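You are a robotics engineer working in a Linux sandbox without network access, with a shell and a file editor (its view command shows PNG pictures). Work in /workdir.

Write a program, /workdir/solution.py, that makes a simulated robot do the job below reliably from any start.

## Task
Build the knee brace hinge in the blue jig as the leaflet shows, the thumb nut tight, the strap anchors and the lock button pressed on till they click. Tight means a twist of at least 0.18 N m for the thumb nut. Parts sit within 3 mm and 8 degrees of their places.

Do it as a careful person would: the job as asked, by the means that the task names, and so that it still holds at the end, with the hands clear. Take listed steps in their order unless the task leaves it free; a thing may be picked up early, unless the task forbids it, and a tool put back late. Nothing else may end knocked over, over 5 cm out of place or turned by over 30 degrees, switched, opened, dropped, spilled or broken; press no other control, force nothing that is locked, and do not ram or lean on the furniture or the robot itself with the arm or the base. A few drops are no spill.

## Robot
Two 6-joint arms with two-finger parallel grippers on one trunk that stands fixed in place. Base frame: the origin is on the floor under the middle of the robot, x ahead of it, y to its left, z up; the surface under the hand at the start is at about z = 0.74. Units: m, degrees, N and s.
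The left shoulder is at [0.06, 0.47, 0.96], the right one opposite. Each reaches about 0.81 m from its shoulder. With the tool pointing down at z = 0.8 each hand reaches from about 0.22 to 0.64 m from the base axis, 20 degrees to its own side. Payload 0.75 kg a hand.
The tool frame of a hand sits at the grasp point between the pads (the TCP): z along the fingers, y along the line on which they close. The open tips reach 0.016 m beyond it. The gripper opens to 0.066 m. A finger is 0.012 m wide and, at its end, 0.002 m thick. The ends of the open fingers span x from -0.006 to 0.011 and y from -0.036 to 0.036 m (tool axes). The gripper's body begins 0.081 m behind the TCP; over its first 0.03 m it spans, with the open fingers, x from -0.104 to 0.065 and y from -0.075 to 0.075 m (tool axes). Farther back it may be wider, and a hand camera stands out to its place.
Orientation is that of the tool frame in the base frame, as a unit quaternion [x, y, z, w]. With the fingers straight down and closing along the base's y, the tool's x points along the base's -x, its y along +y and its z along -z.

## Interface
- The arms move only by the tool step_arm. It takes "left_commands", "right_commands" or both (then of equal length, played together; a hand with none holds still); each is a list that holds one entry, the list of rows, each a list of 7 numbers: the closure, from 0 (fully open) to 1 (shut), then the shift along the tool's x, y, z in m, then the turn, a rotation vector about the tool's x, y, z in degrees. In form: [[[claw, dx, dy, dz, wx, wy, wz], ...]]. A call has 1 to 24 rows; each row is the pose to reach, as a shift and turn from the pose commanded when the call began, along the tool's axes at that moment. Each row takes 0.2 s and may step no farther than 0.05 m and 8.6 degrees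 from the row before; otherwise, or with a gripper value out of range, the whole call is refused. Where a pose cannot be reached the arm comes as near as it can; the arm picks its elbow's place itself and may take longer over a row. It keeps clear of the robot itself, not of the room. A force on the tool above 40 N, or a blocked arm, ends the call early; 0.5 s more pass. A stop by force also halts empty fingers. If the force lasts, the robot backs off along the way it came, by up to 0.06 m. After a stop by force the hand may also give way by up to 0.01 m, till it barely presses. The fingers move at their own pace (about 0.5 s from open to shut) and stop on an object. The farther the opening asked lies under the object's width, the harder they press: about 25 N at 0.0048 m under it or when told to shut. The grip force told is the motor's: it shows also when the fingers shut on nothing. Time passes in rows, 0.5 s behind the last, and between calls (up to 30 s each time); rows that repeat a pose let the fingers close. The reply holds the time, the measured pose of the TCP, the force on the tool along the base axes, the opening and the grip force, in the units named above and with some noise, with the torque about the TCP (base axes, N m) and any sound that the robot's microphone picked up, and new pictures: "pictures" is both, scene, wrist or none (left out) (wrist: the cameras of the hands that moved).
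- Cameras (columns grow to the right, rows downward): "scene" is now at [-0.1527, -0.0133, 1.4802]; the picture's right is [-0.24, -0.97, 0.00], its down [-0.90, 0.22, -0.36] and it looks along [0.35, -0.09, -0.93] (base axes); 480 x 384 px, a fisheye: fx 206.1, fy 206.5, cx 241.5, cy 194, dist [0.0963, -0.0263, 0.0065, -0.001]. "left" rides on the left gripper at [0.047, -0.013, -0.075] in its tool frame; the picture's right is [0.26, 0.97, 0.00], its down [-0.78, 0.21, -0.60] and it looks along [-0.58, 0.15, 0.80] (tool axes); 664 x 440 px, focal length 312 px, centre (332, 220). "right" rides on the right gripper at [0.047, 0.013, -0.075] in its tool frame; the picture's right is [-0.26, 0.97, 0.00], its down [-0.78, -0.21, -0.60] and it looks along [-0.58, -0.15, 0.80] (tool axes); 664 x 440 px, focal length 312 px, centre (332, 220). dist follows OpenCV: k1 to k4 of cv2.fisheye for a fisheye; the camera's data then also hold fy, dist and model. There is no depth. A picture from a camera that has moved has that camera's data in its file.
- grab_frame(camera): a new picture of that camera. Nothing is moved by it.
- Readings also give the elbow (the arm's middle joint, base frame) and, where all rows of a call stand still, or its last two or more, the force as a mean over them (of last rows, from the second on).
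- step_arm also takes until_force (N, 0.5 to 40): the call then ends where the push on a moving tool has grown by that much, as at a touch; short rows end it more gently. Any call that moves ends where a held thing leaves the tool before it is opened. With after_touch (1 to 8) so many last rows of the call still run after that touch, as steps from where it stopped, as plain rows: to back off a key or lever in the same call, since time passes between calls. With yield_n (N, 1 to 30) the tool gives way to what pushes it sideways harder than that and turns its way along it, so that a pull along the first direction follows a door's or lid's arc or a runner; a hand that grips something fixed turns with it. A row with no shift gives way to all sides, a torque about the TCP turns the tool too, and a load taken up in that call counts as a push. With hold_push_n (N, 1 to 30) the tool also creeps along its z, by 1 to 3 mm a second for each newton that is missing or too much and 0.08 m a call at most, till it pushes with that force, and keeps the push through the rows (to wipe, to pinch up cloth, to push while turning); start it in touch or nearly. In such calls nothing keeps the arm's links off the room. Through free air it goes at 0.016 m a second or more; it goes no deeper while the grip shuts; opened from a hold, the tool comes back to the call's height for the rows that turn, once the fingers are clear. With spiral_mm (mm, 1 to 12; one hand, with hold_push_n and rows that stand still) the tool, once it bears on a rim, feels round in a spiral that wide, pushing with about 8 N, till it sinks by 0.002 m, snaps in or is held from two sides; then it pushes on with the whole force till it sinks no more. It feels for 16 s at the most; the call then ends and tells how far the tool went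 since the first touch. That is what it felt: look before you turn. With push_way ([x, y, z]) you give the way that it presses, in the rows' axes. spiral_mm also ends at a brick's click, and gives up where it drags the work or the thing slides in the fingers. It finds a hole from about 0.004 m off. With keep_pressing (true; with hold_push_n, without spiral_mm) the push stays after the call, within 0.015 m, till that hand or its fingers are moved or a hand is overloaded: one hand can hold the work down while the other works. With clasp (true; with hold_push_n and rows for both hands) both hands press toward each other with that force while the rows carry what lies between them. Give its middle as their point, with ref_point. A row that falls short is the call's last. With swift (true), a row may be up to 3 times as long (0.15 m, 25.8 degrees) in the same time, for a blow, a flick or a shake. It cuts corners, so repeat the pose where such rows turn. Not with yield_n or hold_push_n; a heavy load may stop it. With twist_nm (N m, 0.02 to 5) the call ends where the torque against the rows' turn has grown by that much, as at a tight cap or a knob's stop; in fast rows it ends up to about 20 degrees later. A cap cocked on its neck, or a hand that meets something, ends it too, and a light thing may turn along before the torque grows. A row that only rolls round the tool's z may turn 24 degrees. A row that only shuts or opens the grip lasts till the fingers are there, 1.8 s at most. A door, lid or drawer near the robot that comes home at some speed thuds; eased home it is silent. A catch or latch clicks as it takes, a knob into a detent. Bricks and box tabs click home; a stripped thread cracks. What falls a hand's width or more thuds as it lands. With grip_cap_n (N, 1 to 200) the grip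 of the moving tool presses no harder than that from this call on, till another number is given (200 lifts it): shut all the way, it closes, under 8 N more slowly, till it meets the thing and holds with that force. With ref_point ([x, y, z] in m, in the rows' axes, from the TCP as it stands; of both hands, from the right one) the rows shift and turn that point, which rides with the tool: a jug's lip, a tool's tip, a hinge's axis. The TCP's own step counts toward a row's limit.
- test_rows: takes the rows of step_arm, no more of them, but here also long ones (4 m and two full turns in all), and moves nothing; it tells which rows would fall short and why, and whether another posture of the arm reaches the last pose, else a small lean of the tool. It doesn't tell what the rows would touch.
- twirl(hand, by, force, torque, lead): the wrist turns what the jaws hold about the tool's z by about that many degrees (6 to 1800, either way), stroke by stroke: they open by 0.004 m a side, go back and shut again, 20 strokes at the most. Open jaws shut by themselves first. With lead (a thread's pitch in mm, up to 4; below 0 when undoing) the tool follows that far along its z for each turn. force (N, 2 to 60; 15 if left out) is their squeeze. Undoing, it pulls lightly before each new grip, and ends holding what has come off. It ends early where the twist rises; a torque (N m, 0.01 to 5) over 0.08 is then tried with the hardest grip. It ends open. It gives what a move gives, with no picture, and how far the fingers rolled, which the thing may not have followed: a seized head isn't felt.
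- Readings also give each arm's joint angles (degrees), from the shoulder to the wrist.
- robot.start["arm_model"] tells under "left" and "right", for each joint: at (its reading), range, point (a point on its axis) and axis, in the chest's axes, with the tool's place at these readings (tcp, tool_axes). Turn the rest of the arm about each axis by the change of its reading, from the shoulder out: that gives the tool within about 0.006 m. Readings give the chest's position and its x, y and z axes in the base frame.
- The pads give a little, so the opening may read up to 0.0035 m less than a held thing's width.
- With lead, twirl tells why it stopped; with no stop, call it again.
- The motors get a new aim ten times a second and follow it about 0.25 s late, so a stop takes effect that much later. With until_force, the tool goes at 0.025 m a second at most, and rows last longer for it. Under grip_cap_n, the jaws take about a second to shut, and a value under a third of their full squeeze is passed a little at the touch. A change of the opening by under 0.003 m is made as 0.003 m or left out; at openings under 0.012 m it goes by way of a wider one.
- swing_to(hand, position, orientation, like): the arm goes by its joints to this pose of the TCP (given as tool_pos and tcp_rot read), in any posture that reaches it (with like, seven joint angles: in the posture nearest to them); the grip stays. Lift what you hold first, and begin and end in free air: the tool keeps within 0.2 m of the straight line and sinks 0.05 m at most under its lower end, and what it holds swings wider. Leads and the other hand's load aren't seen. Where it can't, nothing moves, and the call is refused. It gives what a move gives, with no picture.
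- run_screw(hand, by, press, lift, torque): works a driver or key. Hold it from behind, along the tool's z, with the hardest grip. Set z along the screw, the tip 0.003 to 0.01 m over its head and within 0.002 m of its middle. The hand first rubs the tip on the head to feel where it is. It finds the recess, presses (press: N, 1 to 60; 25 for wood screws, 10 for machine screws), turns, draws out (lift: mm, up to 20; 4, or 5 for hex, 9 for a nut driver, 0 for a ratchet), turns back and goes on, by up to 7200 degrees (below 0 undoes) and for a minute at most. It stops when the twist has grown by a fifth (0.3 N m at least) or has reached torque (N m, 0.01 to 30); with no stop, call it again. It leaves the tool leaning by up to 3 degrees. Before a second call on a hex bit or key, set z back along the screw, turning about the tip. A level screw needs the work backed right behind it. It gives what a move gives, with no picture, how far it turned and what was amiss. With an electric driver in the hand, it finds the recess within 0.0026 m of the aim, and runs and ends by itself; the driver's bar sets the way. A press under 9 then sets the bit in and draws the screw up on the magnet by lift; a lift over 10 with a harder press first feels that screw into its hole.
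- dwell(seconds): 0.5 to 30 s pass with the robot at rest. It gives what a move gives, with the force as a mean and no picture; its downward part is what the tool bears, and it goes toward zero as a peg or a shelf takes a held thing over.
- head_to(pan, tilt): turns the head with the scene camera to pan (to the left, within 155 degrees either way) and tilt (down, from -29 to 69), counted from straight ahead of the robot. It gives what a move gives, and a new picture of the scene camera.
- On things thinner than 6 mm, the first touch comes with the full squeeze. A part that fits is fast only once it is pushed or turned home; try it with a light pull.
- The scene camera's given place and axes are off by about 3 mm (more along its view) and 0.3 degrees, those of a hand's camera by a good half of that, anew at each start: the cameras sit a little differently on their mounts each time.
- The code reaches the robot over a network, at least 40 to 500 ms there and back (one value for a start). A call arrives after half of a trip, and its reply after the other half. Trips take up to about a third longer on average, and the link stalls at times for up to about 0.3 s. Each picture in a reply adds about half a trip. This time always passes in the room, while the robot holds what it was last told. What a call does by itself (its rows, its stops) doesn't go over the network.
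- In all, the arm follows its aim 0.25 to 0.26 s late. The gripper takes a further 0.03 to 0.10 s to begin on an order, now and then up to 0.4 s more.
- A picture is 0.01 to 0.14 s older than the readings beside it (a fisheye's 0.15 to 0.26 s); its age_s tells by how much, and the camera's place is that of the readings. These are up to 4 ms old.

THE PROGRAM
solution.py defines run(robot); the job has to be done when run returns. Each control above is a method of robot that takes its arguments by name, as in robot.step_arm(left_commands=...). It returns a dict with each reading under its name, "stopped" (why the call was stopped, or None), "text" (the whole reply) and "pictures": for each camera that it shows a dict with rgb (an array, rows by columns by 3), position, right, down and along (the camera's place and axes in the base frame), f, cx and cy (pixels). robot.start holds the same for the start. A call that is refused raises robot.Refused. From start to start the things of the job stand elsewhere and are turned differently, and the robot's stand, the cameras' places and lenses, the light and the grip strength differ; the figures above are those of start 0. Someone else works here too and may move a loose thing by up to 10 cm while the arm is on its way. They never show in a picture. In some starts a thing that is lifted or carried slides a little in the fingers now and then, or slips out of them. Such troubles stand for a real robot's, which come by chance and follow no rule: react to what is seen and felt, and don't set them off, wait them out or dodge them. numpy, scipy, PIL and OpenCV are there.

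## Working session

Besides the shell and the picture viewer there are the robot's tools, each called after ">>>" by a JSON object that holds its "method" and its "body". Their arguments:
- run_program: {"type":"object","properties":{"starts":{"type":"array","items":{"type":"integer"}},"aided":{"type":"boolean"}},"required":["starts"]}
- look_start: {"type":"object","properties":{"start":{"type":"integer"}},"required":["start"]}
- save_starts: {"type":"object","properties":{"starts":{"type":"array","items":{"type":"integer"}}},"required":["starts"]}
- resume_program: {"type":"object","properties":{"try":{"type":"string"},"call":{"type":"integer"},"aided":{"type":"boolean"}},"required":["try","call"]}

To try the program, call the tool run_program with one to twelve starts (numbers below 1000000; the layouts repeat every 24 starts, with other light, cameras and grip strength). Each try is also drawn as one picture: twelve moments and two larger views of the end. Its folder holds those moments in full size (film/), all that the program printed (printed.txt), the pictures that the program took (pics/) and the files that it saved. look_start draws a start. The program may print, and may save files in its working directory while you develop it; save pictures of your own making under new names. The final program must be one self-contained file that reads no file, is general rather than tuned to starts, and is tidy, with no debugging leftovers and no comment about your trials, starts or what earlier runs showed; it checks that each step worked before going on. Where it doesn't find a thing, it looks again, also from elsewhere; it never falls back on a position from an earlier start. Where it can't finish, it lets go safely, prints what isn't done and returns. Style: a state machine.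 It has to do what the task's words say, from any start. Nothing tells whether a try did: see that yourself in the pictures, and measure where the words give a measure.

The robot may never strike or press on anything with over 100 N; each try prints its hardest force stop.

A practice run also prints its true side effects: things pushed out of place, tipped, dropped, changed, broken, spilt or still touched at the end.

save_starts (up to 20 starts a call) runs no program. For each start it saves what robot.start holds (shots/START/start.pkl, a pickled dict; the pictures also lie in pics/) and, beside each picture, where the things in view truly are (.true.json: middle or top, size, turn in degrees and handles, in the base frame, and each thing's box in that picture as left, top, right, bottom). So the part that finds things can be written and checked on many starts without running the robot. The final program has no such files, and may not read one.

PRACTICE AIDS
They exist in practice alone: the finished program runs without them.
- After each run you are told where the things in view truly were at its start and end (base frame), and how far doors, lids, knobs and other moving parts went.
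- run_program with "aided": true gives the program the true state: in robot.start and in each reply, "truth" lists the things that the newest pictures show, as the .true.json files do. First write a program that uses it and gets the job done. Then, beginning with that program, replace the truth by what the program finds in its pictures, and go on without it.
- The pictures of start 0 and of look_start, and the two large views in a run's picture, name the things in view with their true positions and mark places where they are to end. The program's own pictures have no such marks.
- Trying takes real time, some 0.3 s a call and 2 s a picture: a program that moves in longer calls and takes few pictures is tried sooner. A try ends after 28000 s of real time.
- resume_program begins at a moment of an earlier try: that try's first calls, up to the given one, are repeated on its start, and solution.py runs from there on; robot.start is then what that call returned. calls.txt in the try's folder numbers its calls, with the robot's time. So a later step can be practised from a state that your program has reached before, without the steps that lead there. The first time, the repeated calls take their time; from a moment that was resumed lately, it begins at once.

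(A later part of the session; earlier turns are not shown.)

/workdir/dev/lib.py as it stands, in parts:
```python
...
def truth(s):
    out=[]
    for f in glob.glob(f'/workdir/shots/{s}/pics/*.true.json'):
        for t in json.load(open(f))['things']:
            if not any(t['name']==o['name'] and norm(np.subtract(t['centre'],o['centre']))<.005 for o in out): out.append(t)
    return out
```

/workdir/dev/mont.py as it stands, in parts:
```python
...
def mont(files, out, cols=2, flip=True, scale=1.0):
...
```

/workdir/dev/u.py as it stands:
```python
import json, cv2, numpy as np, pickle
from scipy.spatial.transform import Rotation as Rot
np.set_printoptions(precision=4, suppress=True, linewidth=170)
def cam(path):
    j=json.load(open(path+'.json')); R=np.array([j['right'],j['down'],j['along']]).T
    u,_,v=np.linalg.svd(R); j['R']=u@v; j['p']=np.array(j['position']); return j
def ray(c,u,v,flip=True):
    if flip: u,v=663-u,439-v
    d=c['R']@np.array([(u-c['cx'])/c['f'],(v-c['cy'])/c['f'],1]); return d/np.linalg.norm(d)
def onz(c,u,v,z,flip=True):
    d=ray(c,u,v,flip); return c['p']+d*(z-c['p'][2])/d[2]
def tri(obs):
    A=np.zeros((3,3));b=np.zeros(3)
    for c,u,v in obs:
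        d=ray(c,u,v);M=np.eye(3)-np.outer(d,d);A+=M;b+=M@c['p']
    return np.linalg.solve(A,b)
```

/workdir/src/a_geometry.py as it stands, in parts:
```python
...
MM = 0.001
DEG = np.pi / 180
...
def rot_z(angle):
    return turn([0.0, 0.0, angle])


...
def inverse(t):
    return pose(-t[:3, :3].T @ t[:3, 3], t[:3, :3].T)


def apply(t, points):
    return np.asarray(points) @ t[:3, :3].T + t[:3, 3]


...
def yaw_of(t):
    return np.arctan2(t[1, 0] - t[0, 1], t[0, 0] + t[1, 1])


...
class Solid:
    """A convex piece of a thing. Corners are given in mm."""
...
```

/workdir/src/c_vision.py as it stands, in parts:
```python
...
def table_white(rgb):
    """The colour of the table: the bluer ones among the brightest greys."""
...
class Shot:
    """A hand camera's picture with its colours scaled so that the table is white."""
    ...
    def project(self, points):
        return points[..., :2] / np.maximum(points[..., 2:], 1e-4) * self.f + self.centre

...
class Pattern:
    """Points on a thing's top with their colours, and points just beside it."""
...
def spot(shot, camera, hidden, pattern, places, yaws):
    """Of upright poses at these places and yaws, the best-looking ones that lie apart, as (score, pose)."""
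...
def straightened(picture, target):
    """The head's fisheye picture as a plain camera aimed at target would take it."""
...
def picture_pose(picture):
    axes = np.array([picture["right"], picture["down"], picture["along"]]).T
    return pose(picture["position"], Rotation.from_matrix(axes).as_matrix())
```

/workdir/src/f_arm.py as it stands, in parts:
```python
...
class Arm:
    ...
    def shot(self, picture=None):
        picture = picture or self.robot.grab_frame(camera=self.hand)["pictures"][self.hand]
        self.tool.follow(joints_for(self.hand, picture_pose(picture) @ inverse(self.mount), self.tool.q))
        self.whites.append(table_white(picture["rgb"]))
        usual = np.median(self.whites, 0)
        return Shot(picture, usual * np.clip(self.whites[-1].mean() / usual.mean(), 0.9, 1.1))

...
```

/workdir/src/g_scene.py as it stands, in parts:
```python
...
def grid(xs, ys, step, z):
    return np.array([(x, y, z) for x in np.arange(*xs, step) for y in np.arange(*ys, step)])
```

```bash
cd /workdir; cat src/e_belief.py src/f_arm.py
```

```text
# ---------------------------------------------------------------- where everything is believed to be

class Belief:
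    """One Kalman filter over the arms' reading errors, the cameras' mounts and the poses of all things."""

    def __init__(self):
        self.cov = np.zeros((0, 0))
        self.members = []

    def enrol(self, member, cov):
        first = len(self.cov)
        self.cov = np.pad(self.cov, (0, len(cov)))
        self.cov[first:, first:] = cov
        self.members.append(member)
        return slice(first, len(self.cov))

    def restart(self, rows, cov):
        self.cov[rows] = 0
        self.cov[:, rows] = 0
        self.cov[rows, rows] = cov

    def relation(self, frame, thing):
        """The thing's pose in a frame, and how a step of that follows from the unknowns."""
        outer, inner = frame.world(), thing.world()
        slopes = thing.slopes(inner[:3, 3]) - frame.slopes(inner[:3, 3])
        return inverse(outer) @ inner, both_halves(outer[:3, :3].T) @ slopes

    def expect(self, frame, thing):
        place, slopes = self.relation(frame, thing)
        return place, slopes @ self.cov @ slopes.T

    def surprise(self, camera, thing, fit):
        """Squared distance, in standard deviations, of a fit from what was expected."""
        place, cov = self.expect(camera, thing)
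        pull = fit.pull + fit.weight @ gap(fit.place, place)
        step = cov @ np.linalg.solve(np.eye(6) + fit.weight @ cov, pull)
        return step @ np.linalg.solve(cov, step)

    def absorb(self, camera, thing, fit):
        total = np.zeros(len(self.cov))
        for _ in range(2):
            place, slopes = self.relation(camera, thing)
            gain = self.cov @ slopes.T @ np.linalg.inv(np.eye(6) + fit.weight @ slopes @ self.cov @ slopes.T)
            step = gain @ (fit.pull + fit.weight @ (gap(fit.place, place) + slopes @ total)) - total
            for member in self.members:
                member.correct(step[member.rows])
            total += step
        self.cov = self.cov - gain @ fit.weight @ slopes @ self.cov
        self.cov = (self.cov + self.cov.T) / 2


class Frame:
    """A pose that rides with a parent, or stands in the base frame."""

    def __init__(self, belief, parent, local, cov):
        self.belief, self.parent, self.local = belief, parent, local
        self.rows = belief.enrol(self, cov)

    def outer(self):
        return self.parent.world() if self.parent else np.eye(4)

    def world(self):
        return self.outer() @ self.local

    def slopes(self, point):
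        result = self.parent.slopes(point) if self.parent else np.zeros((6, len(self.belief.cov)))
        result[:, self.rows] = lever(point - self.world()[:3, 3]) @ both_halves(self.outer()[:3, :3])
        return result

    def correct(self, step):
        self.local = nudge(self.local, step)

    def loosen(self, cov):
        self.belief.cov[self.rows, self.rows] += cov


class Thing(Frame):
    """play is the covariance of how it may have moved unseen."""

    def __init__(self, belief, name, parent, local, cov, play):
        super().__init__(belief, parent, local, cov)
        self.name, self.kind, self.play = name, KINDS[name], play
        self.lost = False

    def hand_over(self, parent, local, cov, play):
        self.parent, self.local, self.play, self.lost = parent, local, play, False
        self.belief.restart(self.rows, cov)


class Tool:
    """The true pose of a hand, from the joint angles that go with its reading.

    The errors are: each joint's zero, the give of four joints under the arm's weight, the place of the arm's base,
    that of the hand on the wrist, and a rest that is forgotten as the hand moves on.
    """

    REST = spread(0.5 * MM, 0.14 * DEG)

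    def __init__(self, belief, hand, q):
        self.belief, self.hand, self.q = belief, hand, q
        sizes = np.r_[np.array([0.7, 1.0, 1.5, 2.5, 2.0, 2.0]) * DEG, np.array([0.05, 0.1, 0.5, 0.5]) * DEG,
                      [1 * MM] * 3, [0.15 * DEG] * 3, [1 * MM] * 3, [0.4 * DEG] * 3, np.sqrt(np.diag(self.REST))]
        self.errors = np.zeros(len(sizes))
        self.rows = belief.enrol(self, np.diag(sizes ** 2))
        self.cached = None

    def model(self, q):
        """The true pose at these joint angles, and how a step of it follows from the errors."""
        tool, joints = forward(self.hand, q + self.errors[:6])
        load = (weight_torques(self.hand, q) - [0, 8.5, 3.8, 0, 0, 0])[1:5]
        slopes = np.c_[joints, joints[:, 1:5] * load, lever(tool[:3, 3] - shoulder(self.hand)), both_halves(tool[:3, :3]), np.eye(6)]
        return nudge(tool, slopes[:, 6:] @ self.errors[6:]), slopes

    def joints(self, tool, near=None):
        """The joint angles that would be read with the hand truly at this pose."""
        aim = tool
        for _ in range(3):
            q = joints_for(self.hand, aim, None if near is None else near + self.errors[:6]) - self.errors[:6]
            aim = nudge(tool, -self.model(q)[1][:, 6:] @ self.errors[6:])
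        return q

    def world(self):
        self.cached = self.cached or self.model(self.q)
        return self.cached[0]

    def slopes(self, point):
        result = np.zeros((6, len(self.belief.cov)))
        result[:, self.rows] = lever(point - self.world()[:3, 3]) @ self.cached[1]
        return result

    def correct(self, step):
        self.errors = self.errors + step
        self.cached = None

    def follow(self, q):
        moved = gap(forward(self.hand, q)[0], forward(self.hand, self.q)[0])
        self.q, self.cached = q, None
        self.forget(np.exp(-norm(moved[:3]) / 0.06 - norm(moved[3:]) / 0.5 - 0.01))

    def forget(self, keep):
        rest = slice(self.rows.stop - 6, self.rows.stop)
        self.errors[-6:] *= keep
        self.belief.cov[rest] *= keep
        self.belief.cov[:, rest] *= keep
        self.belief.cov[rest, rest] += (1 - keep ** 2) * self.REST
        self.cached = None


# ---------------------------------------------------------------- moving soft arms

class Slack:
    """Learns how far from its command each joint comes to rest: sag under weight, and friction against its way."""

    # Per joint, in degrees: sag, sag per N m more than the usual load, friction, friction per N m more.
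    USUAL = np.array([[0, 0, 0.22, 0], [1.4, 0.15, 0.78, 0.07], [0.5, 0.15, 0.46, 0.05],
                      [0, 1.1, 0.14, 0], [0.07, 0.4, 0.1, 0], [0, 0, 0.27, 0]]) * DEG
    DOUBT = np.array([[0.03, 0, 0.06, 0], [0.15, 0.04, 0.1, 0.02], [0.2, 0.2, 0.1, 0.08],
                      [0.08, 0.6, 0.05, 0], [0.1, 0.5, 0.06, 0.1], [0.08, 0, 0.08, 0]]) * DEG
    LOAD = np.array([0, 8.5, 3.8, 0, 0, 0])

    def __init__(self, hand):
        self.hand = hand
        self.values = np.r_[self.USUAL.ravel(), np.zeros(6)]
        self.cov = np.diag(np.r_[self.DOUBT.ravel() ** 2, np.diag(spread(0.5 * MM, 0.1 * DEG))])

    def terms(self, q, way):
        load = weight_torques(self.hand, q) - self.LOAD
        return (np.eye(6)[:, :, None] * np.c_[np.ones(6), load, -way, -way * load]).reshape(6, 24)

    def command(self, q, way):
        """The pose to command so that the joints, each going its way (1, -1, or 0 for staying), rest at q."""
        return nudge(forward(self.hand, q - self.terms(q, way) @ self.values[:24])[0], -self.values[24:])

    def doubt_command(self, cov):
        self.cov[24:, 24:] += cov

    def learn(self, command, q, way, moved):
        slopes = forward(self.hand, q)[1]
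        rows = np.c_[slopes @ self.terms(q, way), np.eye(6)]
        unexplained = np.where(moved, 0.04 * DEG, 1.0 * DEG)
        noise = spread(0.7 * MM, 0.12 * DEG) + slopes * unexplained ** 2 @ slopes.T
        self.doubt_command(spread(0.06 * MM, 0.01 * DEG))
        miss = gap(self.command(q, way), command)
        doubt = rows @ self.cov @ rows.T + noise
        if miss @ np.linalg.solve(doubt, miss) < 60:
            gain = self.cov @ rows.T @ np.linalg.inv(doubt)
            self.values = self.values + gain @ miss
            self.cov = self.cov - gain @ rows @ self.cov


class Arm:
    WORTH_MOVING = np.array([0.02, 0.04, 0.08, 0.12, 0.1, 0.25]) * DEG

    def __init__(self, robot, belief, hand):
        self.robot, self.hand = robot, hand
        self.tool = Tool(belief, hand, self.joints_in(robot.start))
        self.mount = inverse(forward(hand, self.tool.q)[0]) @ picture_pose(robot.start["pictures"][hand])
        self.camera = Frame(belief, self.tool, self.mount, spread(1.2 * MM, 0.15 * DEG))
        self.slack = Slack(hand)
        self.command = None
        self.closure = 0.0
        self.opening = robot.start[hand + "_opening"]
        self.reply = robot.start
        self.whites = []

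    def joints_in(self, reply):
        tool = pose(reply[self.hand + "_tool_pos"], Rotation.from_quat(reply[self.hand + "_tcp_rot"]).as_matrix())
        return joints_for(self.hand, tool, np.delete(reply[self.hand + "_joint angles"], 2) * DEG + JOINT_ZERO)

    def read(self, reply):
        self.reply = reply
        self.opening = max(0.0, reply[self.hand + "_opening"])
        self.tool.follow(self.joints_in(reply))

    def shot(self, picture=None):
        picture = picture or self.robot.grab_frame(camera=self.hand)["pictures"][self.hand]
        self.tool.follow(joints_for(self.hand, picture_pose(picture) @ inverse(self.mount), self.tool.q))
        self.whites.append(table_white(picture["rgb"]))
        usual = np.median(self.whites, 0)
        return Shot(picture, usual * np.clip(self.whites[-1].mean() / usual.mean(), 0.9, 1.1))

    def fingers(self):
        return [(FINGERS[side], pose([0, side * self.opening / 2, 0])) for side in (1, -1)]

    def swing(self, tool):
        """Go by the joints through free air, which also makes the commanded pose known."""
        q = self.tool.joints(tool)
        self.command = self.slack.command(q, np.sign(q - self.tool.q))
        self.read(self.robot.swing_to(hand=self.hand, position=self.command[:3, 3].tolist(),
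                                      orientation=Rotation.from_matrix(self.command[:3, :3]).as_quat().tolist()))

    def send(self, commands, closures=None, **options):
        """Command these poses row by row. Tells why the robot stopped early, or None."""
        closures = [self.closure] * len(commands) if closures is None else closures
        rows, before = [], self.command
        for command, closure in zip(commands, closures):
            step = gap(command, before)
            count = int(max(norm(step[:3]) / 0.045, norm(step[3:]) / (7.5 * DEG))) + 1
            rows += [(closure, nudge(before, step * (k + 1) / count)) for k in range(count)]
            before = command
        for first in range(0, len(rows), 24):
            steps = [both_halves(self.command[:3, :3].T) @ gap(command, self.command) for _, command in rows[first:first + 24]]
            table = [[float(closure), *step[:3].round(4).tolist(), *(step[3:] / DEG).round(2).tolist()]
                     for (closure, _), step in zip(rows[first:], steps)]
            reply = self.robot.step_arm(**{self.hand + "_commands": [table]}, **options)
            self.command = self.command @ pose(table[-1][1:4], turn(np.multiply(table[-1][4:], DEG)))
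            self.closure = table[-1][0]
            self.read(reply)
            if reply["stopped"]:
                self.command = forward(self.hand, self.tool.q)[0]
                self.slack.doubt_command(spread(3 * MM, 0.5 * DEG))
                return reply["stopped"]
        return None

    def follow(self, path, free=True, **options):
        """Pass through these joint angles, a row each, taking up each joint's friction before it is to move."""
        start = self.tool.q
        way, turned, commands = np.zeros(6), start.copy(), []
        path = [start, *path, path[-1]]
        for k, q in enumerate(path):
            ahead = path[min(k + 2, len(path) - 1)] - turned
            way = np.where(np.abs(ahead) > self.WORTH_MOVING, np.sign(ahead), way)
            turned = np.where(way * (q - turned) > 0, q, turned)
            commands.append(self.slack.command(turned, way))
        stopped = self.send(commands, **options)
        if free and not stopped:
            moved = (way != 0) & (np.abs(path[-1] - path[max(0, len(path) - 6)]) > 2 * self.WORTH_MOVING)
            self.slack.learn(self.command, self.tool.q, way, moved)
        return stopped

    def line(self, goal, pace):
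        """Joint angles along the straight way to goal, at about pace a row, easing in and out."""
        start, q, path = self.tool.world(), self.tool.q, []
        step = gap(goal, start)
        for share in eased(max(norm(step[:3]), 0.2 * norm(step[3:])) / pace):
            q = self.tool.joints(nudge(start, step * share), q)
            path.append(q)
        return path

    def slide(self, goal, pace=0.012, free=True, **options):
        return self.follow(self.line(goal, pace), free, **options)

    def travel(self, goal, load, floor):
        """Go by the joints, keeping the points load (tool frame) above the height floor on the way."""
        start, end = self.tool.q, self.tool.joints(goal)
        way = max(norm(goal[:3, 3] - self.tool.world()[:3, 3]) / 0.024, np.abs(end - start).max() / (5 * DEG))
        lowest = [apply(self.tool.model(q)[0], load)[:, 2].min() for q in (start, end)]
        path = []
        for share in eased(way):
            q = start + share * (end - start)
            tool, slopes = self.tool.model(q)
            least = min(floor, lowest[0] + share * (lowest[1] - lowest[0]))
            q[1] += max(0.0, least - apply(tool, load)[:, 2].min()) / slopes[2, 1]
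            path.append(q)
        return self.follow(path)

    def trim(self, goal, point, within, tries=5):
        """Bring a point of the tool's frame over its place at goal, by the waist and the wrist alone."""
        for _ in range(tries):
            here = apply(self.tool.world(), point)
            miss = (apply(goal, point) - here)[:2]
            if norm(miss) < within:
                return True
            slopes = (lever(here - self.tool.world()[:3, 3]) @ self.tool.model(self.tool.q)[1][:, :6])[:2] * [1, 0, 0, 1, 1, 0]
            if self.follow([self.tool.q + 0.8 * np.linalg.pinv(slopes, 0.05) @ miss]):
                return False
        return norm((apply(goal, point) - apply(self.tool.world(), point))[:2]) < within

    def settle(self, goal, point=(0, 0, 0), within=1 * MM, height=1.5 * MM, angle=0.7 * DEG):
        for _ in range(3):
            miss = gap(goal, self.tool.world())
            if norm(miss[:2]) < 2 * MM and abs(miss[2]) < height and norm(miss[3:]) < angle:
                break
            if self.slide(goal, 0.004):
                return False
        return self.trim(goal, point, within)

    def grip(self, opening, **options):
        closure = float(np.clip(1 - opening / 0.066, 0, 1))
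        return self.send([self.command] * 2, [closure] * 2, **options)


def eased(rows):
    shares = np.linspace(0, 1, int(rows) + 2)[1:]
    return shares ** 2 * (3 - 2 * shares)
```

```bash
cd /workdir; cat src/g_scene.py dev/lib.py dev/t_scene.py dev/t_start.py dev/mont.py
```

```text
# ---------------------------------------------------------------- keeping track of the table by sight

def level(shift, yaw):
    """Covariance for a thing that lies flat."""
    return spread(shift, 0.05 * DEG, yaw, 0.15 * MM)


class Scene:
    def __init__(self, robot):
        self.belief = Belief()
        self.arms = {hand: Arm(robot, self.belief, hand) for hand in HANDS}
        self.things = []
        self.jig = self.tray = None
        self.patterns = {}

    def add(self, name, parent, local, cov, play):
        self.things.append(Thing(self.belief, name, parent, local, cov, play))
        return self.things[-1]

    def calibrate(self, arm, shot):
        """Find how the camera sits on its mount from the outline of the fingers."""
        solids = [Solid(apply(place, solid.corners) / MM, solid.colour, solid.seen) for finger, place in arm.fingers() for solid in finger]
        wall = [([prism("table", oblong(3000, 3000), 500, 510, seen=False)], np.eye(4))]
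        place, cov = self.belief.expect(arm.camera, arm.tool)
        fit = fit_thing(shot, solids, place, 2 * cov, wall)
        if fit.support > 0.35:
            self.belief.absorb(arm.camera, arm.tool, fit)
        return fit.support > 0.35

    def fit(self, arm, shot, solids, start, prior, thing=None, steady=False):
        """Fit solids in a shot amid all else. With steady, what stands on the table moves along with them."""
        view = inverse(arm.camera.world())
        hands = [(solids, view @ other.tool.world() @ place) for other in self.arms.values()
                 for solids, place in other.fingers() + [(PALM, np.eye(4))] * (other is not arm)]
        rest = [other for other in self.things if other is not thing and not other.lost]
        hands += [(other.kind.solids, view @ other.world()) for other in rest if isinstance(other.parent, Tool)]
        standing = [(other.kind.solids, view @ other.world()) for other in rest if not isinstance(other.parent, Tool)]
        standing.append((TABLE, view @ pose([0.69, 0, TABLE_Z])))
        if not steady:
            return fit_thing(shot, solids, start, prior, hands + standing)
        back = inverse(view @ thing.world())
        return fit_thing(shot, solids, start, prior, hands, [(other, back @ place) for other, place in standing])

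    def see_fixture(self, arm, shot, fixture):
        """Take the camera's pose from the jig or the tray."""
        place, cov = self.belief.expect(arm.camera, fixture)
        corners = apply(place, fixture.kind.solids[0].corners)
        if (shot.inside(shot.project(corners)) & (corners[:, 2] > 0.02)).sum() < 6:
            return False
        turning = both_halves(np.eye(3)) @ lever(place[:3, 3])
        prior = 2 * cov + turning @ spread(0.7 * MM, 0.3 * DEG) @ turning.T
        fits = [self.fit(arm, shot, fixture.kind.solids, place, prior, fixture, True)]
        draws = np.random.default_rng(0).multivariate_normal(np.zeros(6), cov + turning @ spread(1 * MM, 0.5 * DEG) @ turning.T, 6)
        for draw in draws:
            if fits[-1].support > 0.6 or fits[0].support > 0.45 and np.trace(cov[3:, 3:]) < DEG ** 2:
                break
            fits.append(self.fit(arm, shot, fixture.kind.solids, nudge(place, draw), prior + cov, fixture, True))
        fit = max(fits, key=lambda f: f.support)
        LOG(f"  {arm.hand} {fixture.name} {fit.support:.2f} n{fit.count:.0f} tries {len(fits)}", shot, arm, fixture, fit)
        if fit.support < 0.42 or fit.count < 25:
            return False
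        if self.belief.surprise(arm.camera, fixture, fit) > 25:
            arm.tool.forget(0.0)
        self.belief.absorb(arm.camera, fixture, fit)
        return True

    def see(self, arm, shot, thing, least=0.5):
        """Update a part's pose. Tells whether it is about where it was believed to be."""
        place, cov = self.belief.expect(arm.camera, thing)
        axes = both_halves(arm.camera.world()[:3, :3].T @ thing.outer()[:3, :3])
        play = axes @ thing.play @ axes.T
        fit = self.fit(arm, shot, thing.kind.solids, place, 2 * cov + 0.02 * play, thing)
        if fit.support < 0.75:
            wide = self.fit(arm, shot, thing.kind.solids, place, 2 * cov + play, thing)
            fit = wide if wide.count > 1.1 * fit.count and wide.support > fit.support else fit
        LOG(f"  {arm.hand} {thing.name} {fit.support:.2f} n{fit.count:.0f}", shot, arm, thing, fit)
        if fit.support < least or fit.count < 8:
            return False
        if self.belief.surprise(arm.camera, thing, fit) > 20:
            thing.loosen(thing.play)
        self.belief.absorb(arm.camera, thing, fit)
        return True

    def look(self, arm, *things):
        shot = arm.shot()
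        for fixture in (self.jig, self.tray):
            if fixture:
                self.see_fixture(arm, shot, fixture)
        return shot, [self.see(arm, shot, thing) for thing in things]

    def candidates(self, arm, shot, name, places, yaws):
        hidden = np.zeros(shot.image[::2, ::2].shape[:2], np.uint8)
        fingers = [(solids, inverse(arm.camera.local) @ place) for solids, place in arm.fingers()]
        for piece in Sketch(shot, fingers).pieces:
            fill_hull(hidden, piece[3] / 2, 1)
        if name not in self.patterns:
            self.patterns[name] = Pattern(KINDS[name].solids)
        return spot(shot, arm.camera.world(), grown(hidden, 3) > 0, self.patterns[name], places, yaws)

    def discover_fixture(self, arm, shot, name):
        places = grid((0.3, 0.75), (-0.14, 0.16), 0.008, TABLE_Z)
        for _, place in self.candidates(arm, shot, name, places, np.arange(-15, 16, 2.5) * DEG)[:2]:
            fixture = self.add(name, None, place, spread(0.03, 0.01 * DEG, 5 * DEG, 0.05 * MM), None)
            seen, cov = self.belief.expect(arm.camera, fixture)
            before = self.belief.cov.copy()
            anchor = np.diag(np.square([1 / 0.006] * 3 + [0, 0, 0]))
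            self.belief.absorb(arm.camera, fixture, Fit(seen, anchor, np.zeros(6), 1, 1))
            if self.see_fixture(arm, shot, fixture):
                return fixture
            self.belief.cov = before
            self.things.remove(fixture)
        return None


def grid(xs, ys, step, z):
    return np.array([(x, y, z) for x in np.arange(*xs, step) for y in np.arange(*ys, step)])
import sys,glob,os,time; sys.path.insert(0,'/workdir/dev')
from u import *
from mont import mont
VERB=[0]; IMS=[]
def overlay(shot,sc,arm,thing,fit,scale=1):
    im=cv2.resize(np.clip(shot.image[...,::-1]*215,0,255).astype(np.uint8),None,fx=scale,fy=scale,interpolation=cv2.INTER_CUBIC)
    th=[(thing.kind.solids,fit.place)]+[(s,inverse(arm.camera.local)@p) for s,p in arm.fingers()]+[([prism('table',oblong(3000,3000),900,910,False)],np.eye(4))]
    e=Sketch(shot,th).edges(3)
    for p in shot.project(apply(fit.place,e.point)): cv2.circle(im,tuple(np.rint(((p+.5)*scale-.5)*16).astype(int)),10,(0,0,255),-1,cv2.LINE_AA,4)
    return im
def LOG(text,shot=None,arm=None,thing=None,fit=None):
    if VERB[0]: print(text)
    if VERB[0]>1 and shot is not None: IMS.append(overlay(shot,None,arm,thing,fit))
for f in sorted(glob.glob('/workdir/src/[a-y]_*.py')): exec(compile(open(f).read(),f,'exec'))
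class Fake:
    def __init__(s,start): s.start=start
def truth(s):
    out=[]
    for f in glob.glob(f'/workdir/shots/{s}/pics/*.true.json'):
        for t in json.load(open(f))['things']:
            if not any(t['name']==o['name'] and norm(np.subtract(t['centre'],o['centre']))<.005 for o in out): out.append(t)
    return out
from lib import *
ims=[]; P={n:Pattern(KINDS[n].solids) for n in ('jig','tray')}
for s in range(20):
    d=pickle.load(open(f'shots/{s}/start.pkl','rb')); p=straightened(d['pictures']['scene'],(.55,0,.74)); shot=Shot(p,table_white(p['rgb'])); C=picture_pose(p); im=p['rgb'][...,::-1].copy(); out=''
    for n in P:
        c=spot(shot,C,np.zeros((140,332),bool),P[n],grid((.3,.75),(-.14,.16),.004,.74),np.arange(-15,16,1.5)*DEG)
        if not c: out+=' none'; continue
        T=c[0][1]; out+=f' {n} {c[0][0]:.2f} ({T[0,3]:.3f} {T[1,3]:.3f} {yaw_of(T)/DEG:.1f})'
        cv2.polylines(im,[cv2.convexHull(shot.project(apply(inverse(C)@T,KINDS[n].solids[0].corners)).round().astype(np.int32))],True,(0,0,255),1)
    pl=[t for t in truth(s) if t['name']=='green stop pin'][0]
    print(s,out,np.r_[(apply(T,[-.0285,-.0808,0])-pl['centre'])[:2]*1000,yaw_of(T)/DEG-pl['yaw']-90].round(1),d['head pan, tilt']); ims.append(im)
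mont(ims[:10],'/tmp/a.png',2,False)
from lib import *
VERB[0]=int(os.environ.get('V',0)); res={}
for s in map(int,sys.argv[1:]):
    t0=time.time(); d=pickle.load(open(f'shots/{s}/start.pkl','rb')); sc=Scene(Fake(d)); out=''
    for h in HANDS:
        a=sc.arms[h]; shot=a.shot(d['pictures'][h]); out+=f' cal{int(sc.calibrate(a,shot))}'
        for nm in ('jig','tray'):
            if getattr(sc,nm) is None: setattr(sc,nm,sc.discover_fixture(a,shot,nm)); ok=getattr(sc,nm) is not None
            else: ok=sc.see_fixture(a,shot,getattr(sc,nm))
            out+=f' {nm}{int(ok)}'
    f=lambda t:'-' if t is None else f'({t.world()[0,3]:.3f} {t.world()[1,3]:.3f} {yaw_of(t.world())/DEG:.1f})'
    pl=[t for t in truth(s) if t['name']=='green stop pin'][0]
    e=None if sc.tray is None else (np.r_[(apply(sc.tray.world(),[-.0285,-.0808,0])-pl['centre'])[:2]*1000,yaw_of(sc.tray.world())/DEG-pl['yaw']-90]).round(1)
    print(s,out,f(sc.jig),f(sc.tray),e,round(time.time()-t0,1),[(sc.arms[h].tool.errors[:6]/DEG).round(1) for h in HANDS])
    if sc.jig and sc.tray: res[s]=(sc.jig.world(),sc.tray.world())
if IMS: mont(IMS[:9],'/tmp/a.png',3,True,.8)
if len(res)>10: pickle.dump(res,open('dev/fixtures.pkl','wb'))
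import sys, cv2, numpy as np
def mont(files, out, cols=2, flip=True, scale=1.0):
    ims=[]
    for f in files:
        im=cv2.imread(f) if isinstance(f,str) else f
        if flip: im=im[::-1,::-1].copy()
        if scale!=1: im=cv2.resize(im,None,fx=scale,fy=scale,interpolation=cv2.INTER_CUBIC if scale>1 else cv2.INTER_AREA)
        if isinstance(f,str): cv2.putText(im,f.split('/')[-1][:-4],(5,15),0,0.5,(0,255,255),1)
        ims.append(im)
    h=max(i.shape[0] for i in ims); w=max(i.shape[1] for i in ims)
    rows=-(-len(ims)//cols)
    M=np.zeros((rows*h,cols*w,3),np.uint8)
    for k,i in enumerate(ims):
        M[k//cols*h:k//cols*h+i.shape[0],k%cols*w:k%cols*w+i.shape[1]]=i
    cv2.imwrite(out,M)
if __name__=='__main__':
    mont(sys.argv[4:],sys.argv[1],int(sys.argv[2]),True,float(sys.argv[3]))
```

View /workdir/start0/pics/000_scene.png

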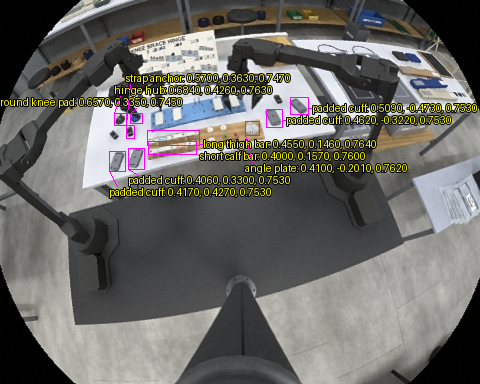

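```bash
cd /workdir; ls; ls runs; ls runs/006_start0 runs/006_start0/pics | head -80; cat dev/u.py; python3 dev/mont.py /tmp/b.png 2 1 start0/pics/000_left.png start0/pics/000_right.png; cat shots/0/pics/*scene*.true.json | head -c 3000
```

```text
dev
pics
runs
shots
solution.py
src
start0
002_start1
003_start0
004_start0
005_start0
006_start0
007_start0
008_start0
009_start0
009_start1
009_start2
010_start0
011_start0
012_start0
012_start1
runs/006_start0:
calls.txt
film
film.png
log.pkl
pics
printed.txt
solution.py

runs/006_start0/pics:
000_left.json
000_left.png
000_right.json
000_right.png
000_scene.json
000_scene.png
003_right.json
003_right.png
006_right.json
006_right.png
008_right.json
008_right.png
011_right.json
011_right.png
013_right.json
013_right.png
014_left.json
014_left.png
015_right.json
015_right.png
019_left.json
019_left.png
020_left.json
020_left.png
022_left.json
022_left.png
024_left.json
024_left.png
025_left.json
025_left.png
026_left.json
026_left.png
028_left.json
028_left.png
029_left.json
029_left.png
030_left.json
030_left.png
032_left.json
032_left.png
033_left.json
033_left.png
035_left.json
035_left.png
036_left.json
036_left.png
037_left.json
037_left.png
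039_left.json
039_left.png
040_left.json
040_left.png
041_left.json
041_left.png
043_left.json
043_left.png
044_left.json
044_left.png
047_right.json
047_right.png
048_right.json
048_right.png
050_right.json
050_right.png
051_right.json
051_right.png
052_right.json
052_right.png
054_right.json
054_right.png
import json, cv2, numpy as np, pickle
from scipy.spatial.transform import Rotation as Rot
np.set_printoptions(precision=4, suppress=True, linewidth=170)
def cam(path):
    j=json.load(open(path+'.json')); R=np.array([j['right'],j['down'],j['along']]).T
    u,_,v=np.linalg.svd(R); j['R']=u@v; j['p']=np.array(j['position']); return j
def ray(c,u,v,flip=True):
    if flip: u,v=663-u,439-v
    d=c['R']@np.array([(u-c['cx'])/c['f'],(v-c['cy'])/c['f'],1]); return d/np.linalg.norm(d)
def onz(c,u,v,z,flip=True):
    d=ray(c,u,v,flip); return c['p']+d*(z-c['p'][2])/d[2]
def tri(obs):
    A=np.zeros((3,3));b=np.zeros(3)
    for c,u,v in obs:
        d=ray(c,u,v);M=np.eye(3)-np.outer(d,d);A+=M;b+=M@c['p']
    return np.linalg.solve(A,b)
{"time_s": 0.0, "things": [{"name": "round knee pad", "centre": [0.657, 0.335, 0.745], "size": [0.058, 0.058, 0.01], "yaw": -87.0, "tilt": 0, "foot_top_z": [0.74, 0.75], "box": [130, 113, 142, 123]}, {"name": "hinge hub", "centre": [0.684, 0.426, 0.763], "size": [0.058, 0.073, 0.046], "yaw": -90.0, "tilt": 0, "foot_top_z": [0.74, 0.786], "box": [114, 113, 126, 125]}, {"name": "long thigh bar", "centre": [0.455, 0.146, 0.764], "size": [0.236, 0.028, 0.013], "yaw": -93.0, "tilt": 0, "foot_top_z": [0.758, 0.771], "box": [147, 130, 199, 145]}, {"name": "nylon washer", "centre": [0.388, -0.019, 0.759], "size": [0.026, 0.026, 0.003], "yaw": -93.0, "tilt": 0, "foot_top_z": [0.758, 0.761]}, {"name": "short calf bar", "centre": [0.4, 0.157, 0.76], "size":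 [0.214, 0.028, 0.004], "yaw": -93.0, "tilt": 0, "foot_top_z": [0.758, 0.762], "box": [148, 141, 196, 154]}, {"name": "nylon washer", "centre": [0.442, -0.082, 0.759], "size": [0.026, 0.026, 0.003], "yaw": -93.0, "tilt": 0, "foot_top_z": [0.758, 0.761]}, {"name": "angle plate", "centre": [0.41, -0.201, 0.762], "size": [0.058, 0.073, 0.008], "yaw": -93.0, "tilt": 0, "foot_top_z": [0.758, 0.766], "box": [245, 121, 259, 135]}, {"name": "green stop pin", "centre": [0.385, -0.08, 0.765], "size": [0.012, 0.012, 0.035], "yaw": -93.0, "tilt": 0, "foot_top_z": [0.748, 0.783]}, {"name": "red stop pin", "centre": [0.383, -0.122, 0.765], "size": [0.012, 0.012, 0.035], "yaw": -93.0, "tilt": 0, "foot_top_z": [0.748, 0.783]}, {"name": "padded cuff", "centre": [0.406, 0.33, 0.753], "size": [0.05, 0.095, 0.026], "yaw": -112.0, "tilt": 0, "foot_top_z": [0.74, 0.766], "box": [128, 148, 144, 169]}, {"name": "padded cuff", "centre": [0.417, 0.427, 0.753], "size": [0.05, 0.095, 0.026], "yaw": -110.0, "tilt": 0, "foot_top_z": [0.74, 0.766], "box": [109, 151, 125, 171]}, {"name": "padded cuff", "centre": [0.462, -0.322, 0.753], "size": [0.05, 0.095, 0.026], "yaw": -86.0, "tilt": 0, "foot_top_z": [0.74, 0.766], "box": [266, 109, 282, 127]}, {"name": "padded cuff", "centre": [0.509, -0.473, 0.753], "size": [0.05, 0.095, 0.026], "yaw": -72.0, "tilt": 0, "foot_top_z": [0.74, 0.766], "box": [290, 97, 308, 114]}, {"name": "thumb nut", "centre": [0.656, -0.278, 0.752], "size": [0.036, 0.036, 0.024], "yaw": -113.0, "tilt": 0, "foot_top_z": [0.74, 0.764]}, {"name": "lock button", "centre": [0.771, -0.35, 0.747], "size": [0.022, 0.034, 0.015], "yaw": -117.0, "tilt": 0, "foot_top_z": [0.74, 0.755]}, {"name": "strap anchor", "centre": [0.57, 0.363, 0.747], "size": [0.028, 0.052, 0.015], "yaw": -79.0, "tilt":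 0, "foot_top_z": [0.74, 0.755], "box": [126, 125, 134, 138]}]}
```

View /tmp/b.png

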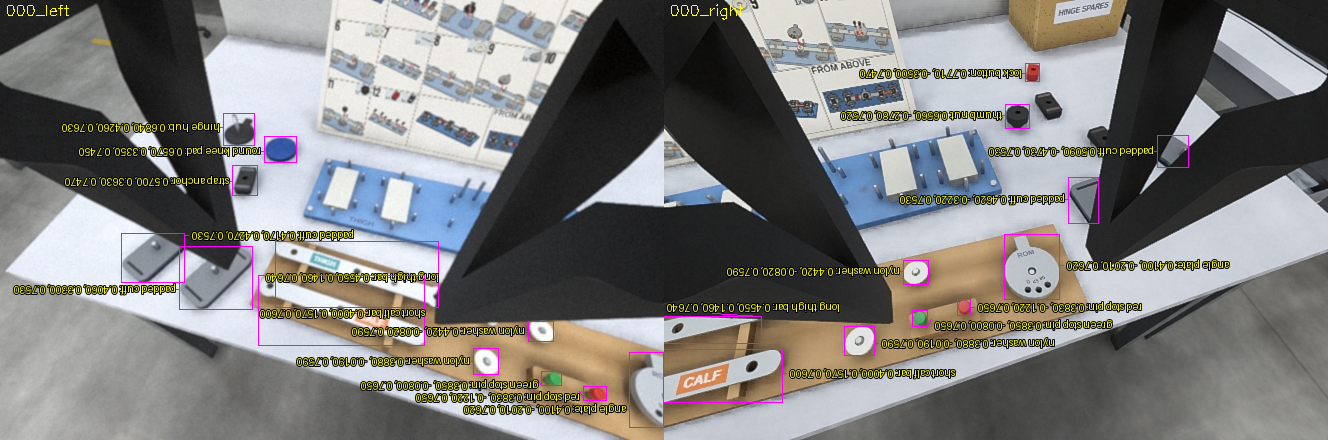

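```bash
cd /workdir; ls runs/004_start0/pics/*.png | tr '\n' ' '; python3 dev/mont.py /tmp/c.png 4 0.6 $(ls runs/006_start0/pics/*_{left,right}.png | sort | sed -n '3,30p' | awk 'NR%2==0' | head -16); cat runs/006_start0/solution.py | head -80
```

```text
runs/004_start0/pics/000_left.png runs/004_start0/pics/000_right.png runs/004_start0/pics/000_scene.png runs/004_start0/pics/002_left.png runs/004_start0/pics/004_left.png runs/004_start0/pics/005_left.png runs/004_start0/pics/006_left.png runs/004_start0/pics/008_left.png runs/004_start0/pics/009_left.png runs/004_start0/pics/010_left.png runs/004_start0/pics/012_left.png runs/004_start0/pics/013_left.png runs/004_start0/pics/016_right.png runs/004_start0/pics/017_right.png runs/004_start0/pics/019_right.png runs/004_start0/pics/020_right.png import numpy as np, pickle, os
from scipy.spatial.transform import Rotation as Rot

DOWN = np.diag([-1.0, 1.0, -1.0])
def rz(d): return Rot.from_euler('z', d, degrees=True).as_matrix()
def ry(d): return Rot.from_euler('y', d, degrees=True).as_matrix()
def rx(d): return Rot.from_euler('x', d, degrees=True).as_matrix()

class Dev:
    def __init__(s, robot):
        s.r = robot; s.last = robot.start; s.claw = {'left': 0.0, 'right': 0.0}; s.log = []
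    def pose(s, h):
        return np.array(s.last[h + '_tool_pos']), Rot.from_quat(s.last[h + '_tcp_rot']).as_matrix()
    def keep(s, rep, tag):
        if 'left_tool_pos' in rep: s.last = rep
        s.log.append((tag, rep))
    def move(s, h, p, R, step=0.03, hold=1, pictures=None, tag='', claw=None, **kw):
        if claw is not None: s.claw[h] = claw
        while True:
            p0, R0 = s.pose(h)
            d = R0.T @ (np.array(p) - p0); w = Rot.from_matrix(R0.T @ R).as_rotvec(degrees=True)
            n = int(max(1, np.ceil(np.linalg.norm(d) / step), np.ceil(np.linalg.norm(w) / 8)))
            m = min(n, 24 - hold)
            rows = [[s.claw[h], *(d * (i + 1) / n), *(w * (i + 1) / n)] for i in range(m)]
            done = m == n
            if done: rows += [rows[-1]] * hold
            rows = [[float(v) for v in r] for r in rows]
            a = {h + '_commands': [rows]}
            if done and pictures: a['pictures'] = pictures
            rep = s.r.step_arm(**a, **kw)
            s.keep(rep, tag)
            if done or rep['stopped']: return rep
    def save(s):
        pickle.dump(s.log, open('log.pkl', 'wb'))

CAM_P = {'left': np.array([0.047,-0.013,-0.075]), 'right': np.array([0.047,0.013,-0.075])}
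SH = {'left': np.array([0.06,0.47,0.96]), 'right': np.array([0.06,-0.47,0.96])}
def tilted(az, tilt, roll=0):
    # fingers lean toward azimuth az by tilt
    return rz(az) @ ry(-tilt) @ DOWN @ rz(roll)
def reach(h,p,R):
    return np.linalg.norm(np.array(p)-0.2*R[:,2]-SH[h])
def look(h, target, az, tilt, dist, roll=0):
    # pose whose camera has target at dist on the line camera -> TCP
    R = tilted(az, tilt, roll)
    v = -CAM_P[h] / np.linalg.norm(CAM_P[h])
    c = np.array(target) - R @ v * dist
    return c - R @ CAM_P[h], R

def run(robot):
    d = Dev(robot)
    d.move('right', [0.40, -0.20, 1.0], DOWN)
    d.move('left', [0.40, 0.12, 0.95], DOWN)
    d.move('right', [0.40, -0.12, 1.02], tilted(80,58), pictures='wrist')
    for roll in (45,90,135):
        d.move('left', [0.40, 0.12, 0.95], DOWN@rz(roll))
        d.keep(robot.grab_frame(camera='right'),'g')
    d.move('left', [0.40, 0.12, 0.95], DOWN@rz(-90))
    d.keep(robot.grab_frame(camera='right'),'g')
    d.move('left', [0.40, 0.12, 0.95], DOWN, claw=1, hold=5, pictures='wrist')
    d.keep(robot.grab_frame(camera='right'),'g')
    d.move('left', [0.40, 0.12, 0.95], DOWN, claw=0, hold=5)
    d.move('right', [0.35, -0.35, 1.0], DOWN)
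    h='left'
    for tg,az,t,dist in [((0.41,0.33,0.75),0,0,0.17),((0.41,0.33,0.75),0,-25,0.17),((0.41,0.33,0.75),-60,0,0.17),((0.57,0.363,0.75),0,0,0.16),((0.57,0.363,0.75),0,-20,0.16),((0.57,0.363,0.75),-60,15,0.16),
            ((0.684,0.426,0.76),0,10,0.18),((0.684,0.426,0.76),30,30,0.17),((0.657,0.335,0.75),0,10,0.16),((0.657,0.335,0.75),-20,35,0.16),
            ((0.59,0.17,0.76),0,0,0.2),((0.59,0.17,0.76),-50,0,0.2),((0.59,0.08,0.76),-50,10,0.22),((0.59,0.01,0.76),-45,25,0.19),((0.59,0.01,0.76),-45,35,0.17),
            ((0.43,0.15,0.76),0,-20,0.25),((0.43,0.2,0.76),-90,0,0.18),((0.43,0.08,0.76),-90,0,0.18),((0.42,-0.02,0.76),-50,10,0.16)]:
        p,R=look(h,tg,az,t,dist)
        r=d.move(h, p, R, pictures='wrist', tag='m', hold=2)
        print(tg,p.round(3), round(reach(h,p,R),3), r[h+'_tool_pos'], r['stopped'])
    d.move('left', [0.35, 0.35, 1.0], DOWN)
    h='right'
    for tg,az,t,dist in [((0.41,-0.2,0.76),0,-25,0.16),((0.41,-0.2,0.76),50,10,0.16),((0.385,-0.1,0.77),0,10,0.16),((0.385,-0.1,0.77),50,30,0.15),((0.442,-0.082,0.76),0,-10,0.16),((0.442,-0.082,0.76),50,30,0.15),
            ((0.59,-0.15,0.76),0,0,0.2),((0.59,-0.15,0.76),50,0,0.2),((0.59,-0.07,0.76),50,10,0.22),((0.59,0.01,0.76),45,25,0.2),((0.59,0.01,0.76),45,38,0.17),
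            ((0.656,-0.278,0.755),20,10,0.17),((0.656,-0.278,0.755),20,40,0.16),((0.771,-0.35,0.75),10,30,0.17),((0.771,-0.35,0.75),-20,40,0.16),((0.462,-0.322,0.75),0,-20,0.17),((0.462,-0.322,0.75),70,30,0.17)]:
        p,R=look(h,tg,az,t,dist)
        r=d.move(h, p, R, pictures='wrist', tag='m', hold=2)
        print(tg,p.round(3), round(reach(h,p,R),3), r[h+'_tool_pos'], r['stopped'])
    d.save()
```

View /tmp/c.png

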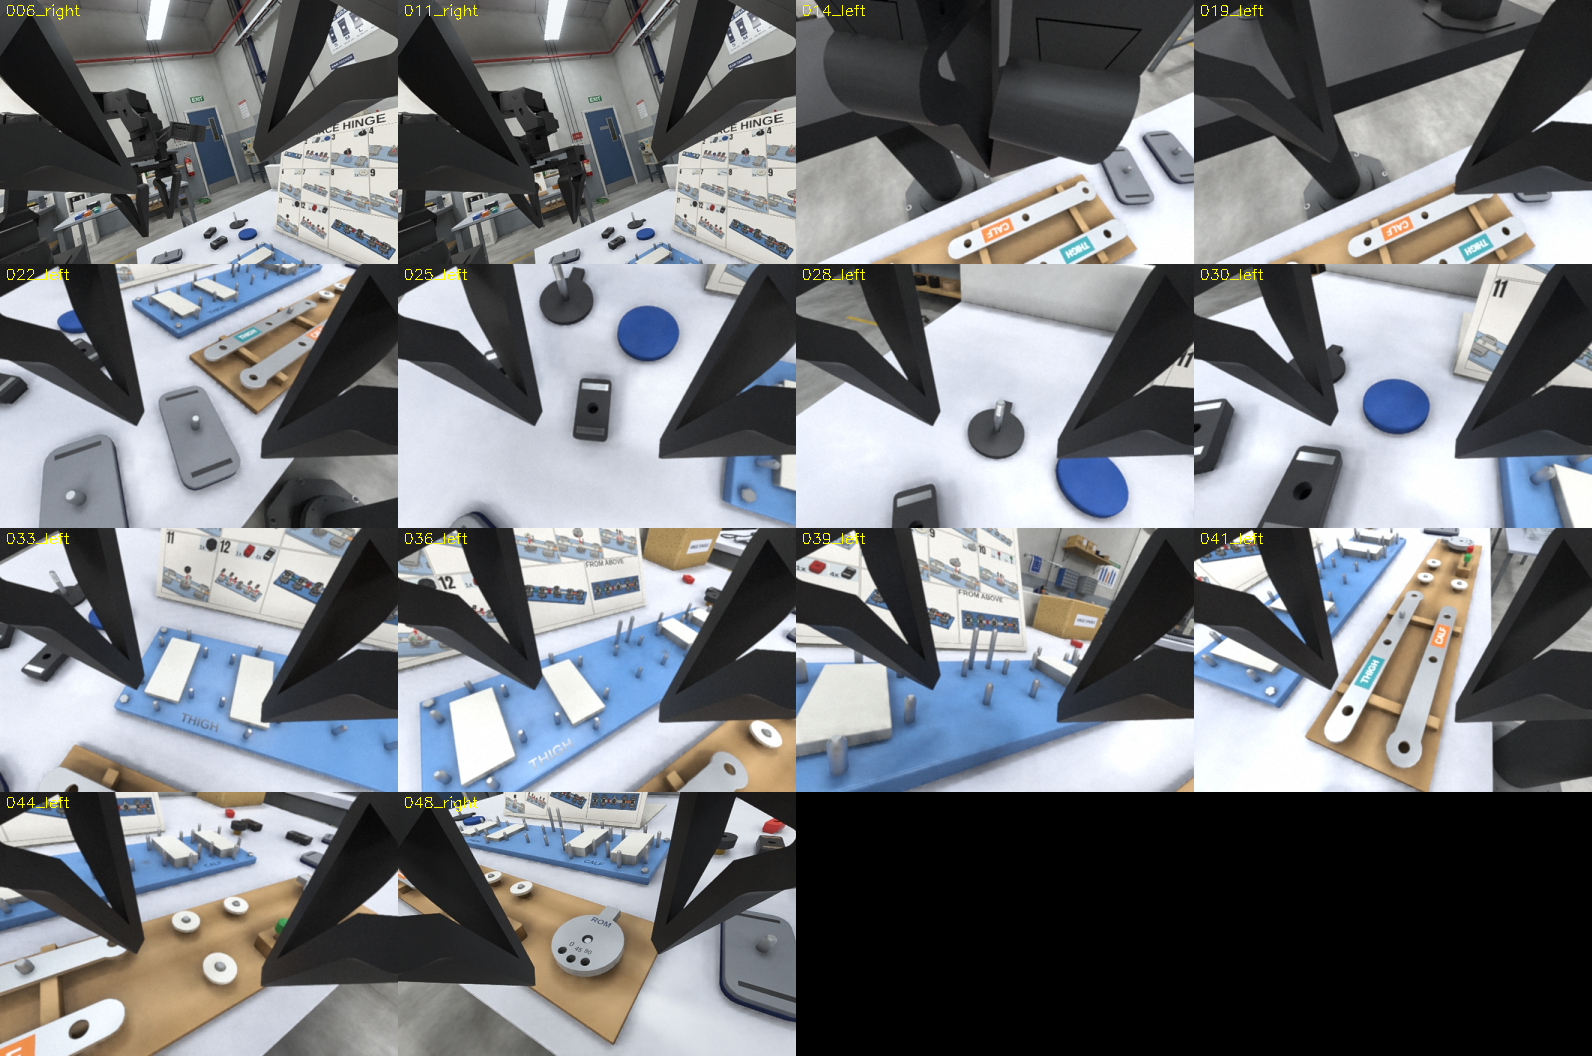

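```bash
cd /workdir; cat > /tmp/t1.py <<'E'
import sys; sys.path.insert(0,'/workdir/dev')
from lib import *
for s in range(20):
    T=truth(s); g=[t for t in T if t['name']=='green stop pin'][0]; R=rot_z((g['yaw']+90)*DEG); o=np.array(g['centre'])-R@[-.0285,-.0808,0]
    out=''
    for n in ('red stop pin','angle plate','long thigh bar','short calf bar','nylon washer'):
        for t in T:
            if t['name']==n: p=R.T@(t['centre']-o)*1000; out+=f" {n[:3]}({p[0]:.0f},{p[1]:.0f},{t['yaw']-g['yaw']:.0f})"
    print(s,out)
E
python3 /tmp/t1.py
cat > dev/t_scene.py <<'E'
from lib import *
ims=[]
laden=KINDS['tray'].solids+[Solid(s.corners/MM+at,s.colour) for n,*at in TRAY_PLACES for s in KINDS[n].solids]
P={'jig':Pattern(KINDS['jig'].solids),'tray':Pattern(laden)}
for s in range(20):
    d=pickle.load(open(f'shots/{s}/start.pkl','rb')); p=straightened(d['pictures']['scene'],(.55,0,.74)); shot=Shot(p,table_white(p['rgb'])); C=picture_pose(p); im=p['rgb'][...,::-1].copy(); out=''
    for n in P:
        c=spot(shot,C,np.zeros((140,332),bool),P[n],grid((.3,.75),(-.14,.16),.004,.74),np.arange(-15,16,1.5)*DEG)
        if not c: out+=' none'; continue
        T=c[0][1]; out+=f' {n} {c[0][0]:.2f} ({T[0,3]:.3f} {T[1,3]:.3f} {yaw_of(T)/DEG:.1f})'
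        cv2.polylines(im,[cv2.convexHull(shot.project(apply(inverse(C)@T,KINDS[n].solids[0].corners)).round().astype(np.int32))],True,(0,0,255),1)
    pl=[t for t in truth(s) if t['name']=='green stop pin'][0]
    print(s,out,np.r_[(apply(T,[-.0285,-.0808,0])-pl['centre'])[:2]*1000,yaw_of(T)/DEG-pl['yaw']-90].round(1),d['head pan, tilt']); ims.append(im)
mont(ims[10:],'/tmp/a.png',2,False)
E
cd /workdir && PYTHONPATH=dev python3 dev/t_scene.py
```

```text
0  red(-28,-123,0) ang(3,-200,0) lon(30,149,0) sho(-26,157,0) nyl(-29,-20,0) nyl(29,-80,0)
1  red(-29,-123,0) ang(4,-200,0) lon(28,149,0) sho(-27,157,0) nyl(28,-20,0) nyl(-29,-20,0) nyl(28,-80,0)
2  red(-29,-123,0) ang(3,-200,0) lon(29,148,0) sho(-27,157,0) nyl(28,-21,0) nyl(-29,-20,0) nyl(28,-80,0)
3  red(-29,-123,0) ang(2,-200,0) lon(30,149,0) sho(-25,157,0) nyl(28,-21,0) nyl(-28,-21,0) nyl(29,-81,0)
4  red(-29,-123,0) ang(4,-199,0) lon(28,149,0) sho(-27,157,0) nyl(28,-20,0) nyl(-29,-20,0) nyl(28,-80,0)
5  red(-29,-123,0) ang(2,-200,0) lon(29,149,0) sho(-26,157,0) nyl(29,-20,0) nyl(-28,-20,0) nyl(29,-80,0)
6  red(-28,-123,0) ang(4,-199,0) lon(28,149,0) sho(-27,157,0) nyl(28,-20,0) nyl(-29,-20,0) nyl(28,-80,0)
7  red(-28,-123,0) ang(3,-199,0) lon(28,149,0) sho(-27,157,0) nyl(29,-20,0) nyl(-28,-20,0) nyl(29,-80,0)
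8  red(-29,-123,0) ang(3,-201,0) lon(29,148,0) sho(-26,157,0) nyl(28,-21,0) nyl(-29,-20,0) nyl(28,-81,0)
9  red(-28,-123,0) ang(2,-200,0) lon(30,149,0) sho(-25,157,0) nyl(29,-20,0) nyl(-28,-20,0) nyl(29,-80,0)
10  red(-28,-123,0) ang(3,-200,0) lon(28,149,0) sho(-27,157,0) nyl(28,-20,0) nyl(-29,-21,0) nyl(29,-80,0)
11  red(-29,-123,0) ang(3,-200,0) lon(28,149,0) sho(-28,157,0) nyl(28,-20,0) nyl(-29,-20,0) nyl(29,-80,0)
12  red(-29,-123,0) ang(3,-199,0) lon(28,149,0) sho(-27,157,0) nyl(-29,-20,0) nyl(28,-80,0)
13  red(-28,-123,0) ang(3,-200,0) lon(30,149,0) sho(-26,157,0) nyl(29,-20,0) nyl(-28,-20,0) nyl(29,-80,0)
14  red(-29,-123,0) ang(2,-201,0) lon(30,148,0) sho(-25,156,0) nyl(29,-21,0) nyl(-28,-21,0) nyl(29,-81,0)
15  red(-28,-122,0) ang(2,-199,0) lon(29,150,0) sho(-26,158,0) nyl(29,-20,0) nyl(-28,-20,0) nyl(29,-80,0)
16  red(-29,-123,0) ang(3,-200,0) lon(28,149,0) sho(-26,157,0) nyl(28,-20,0) nyl(-29,-20,0) nyl(28,-80,0)
17  red(-29,-123,0) ang(4,-200,0) lon(27,149,0) sho(-28,157,0) nyl(-30,-20,0) nyl(28,-80,0)
18  red(-29,-123,0) ang(3,-200,0) lon(29,149,0) sho(-26,157,0) nyl(28,-20,0) nyl(-29,-20,0) nyl(28,-80,0)
19  red(-29,-123,0) ang(2,-201,0) lon(31,148,0) sho(-25,156,0) nyl(29,-21,0) nyl(-28,-20,0) nyl(29,-81,0)Traceback (most recent call last):
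  File "/workdir/dev/t_scene.py", line 1, in <module>
    from lib import *
  File "/workdir/dev/lib.py", line 2, in <module>
    from u import *
  File "/workdir/dev/u.py", line 1, in <module>
    import json, cv2, numpy as np, pickle
ModuleNotFoundError: No module named 'cv2'
```

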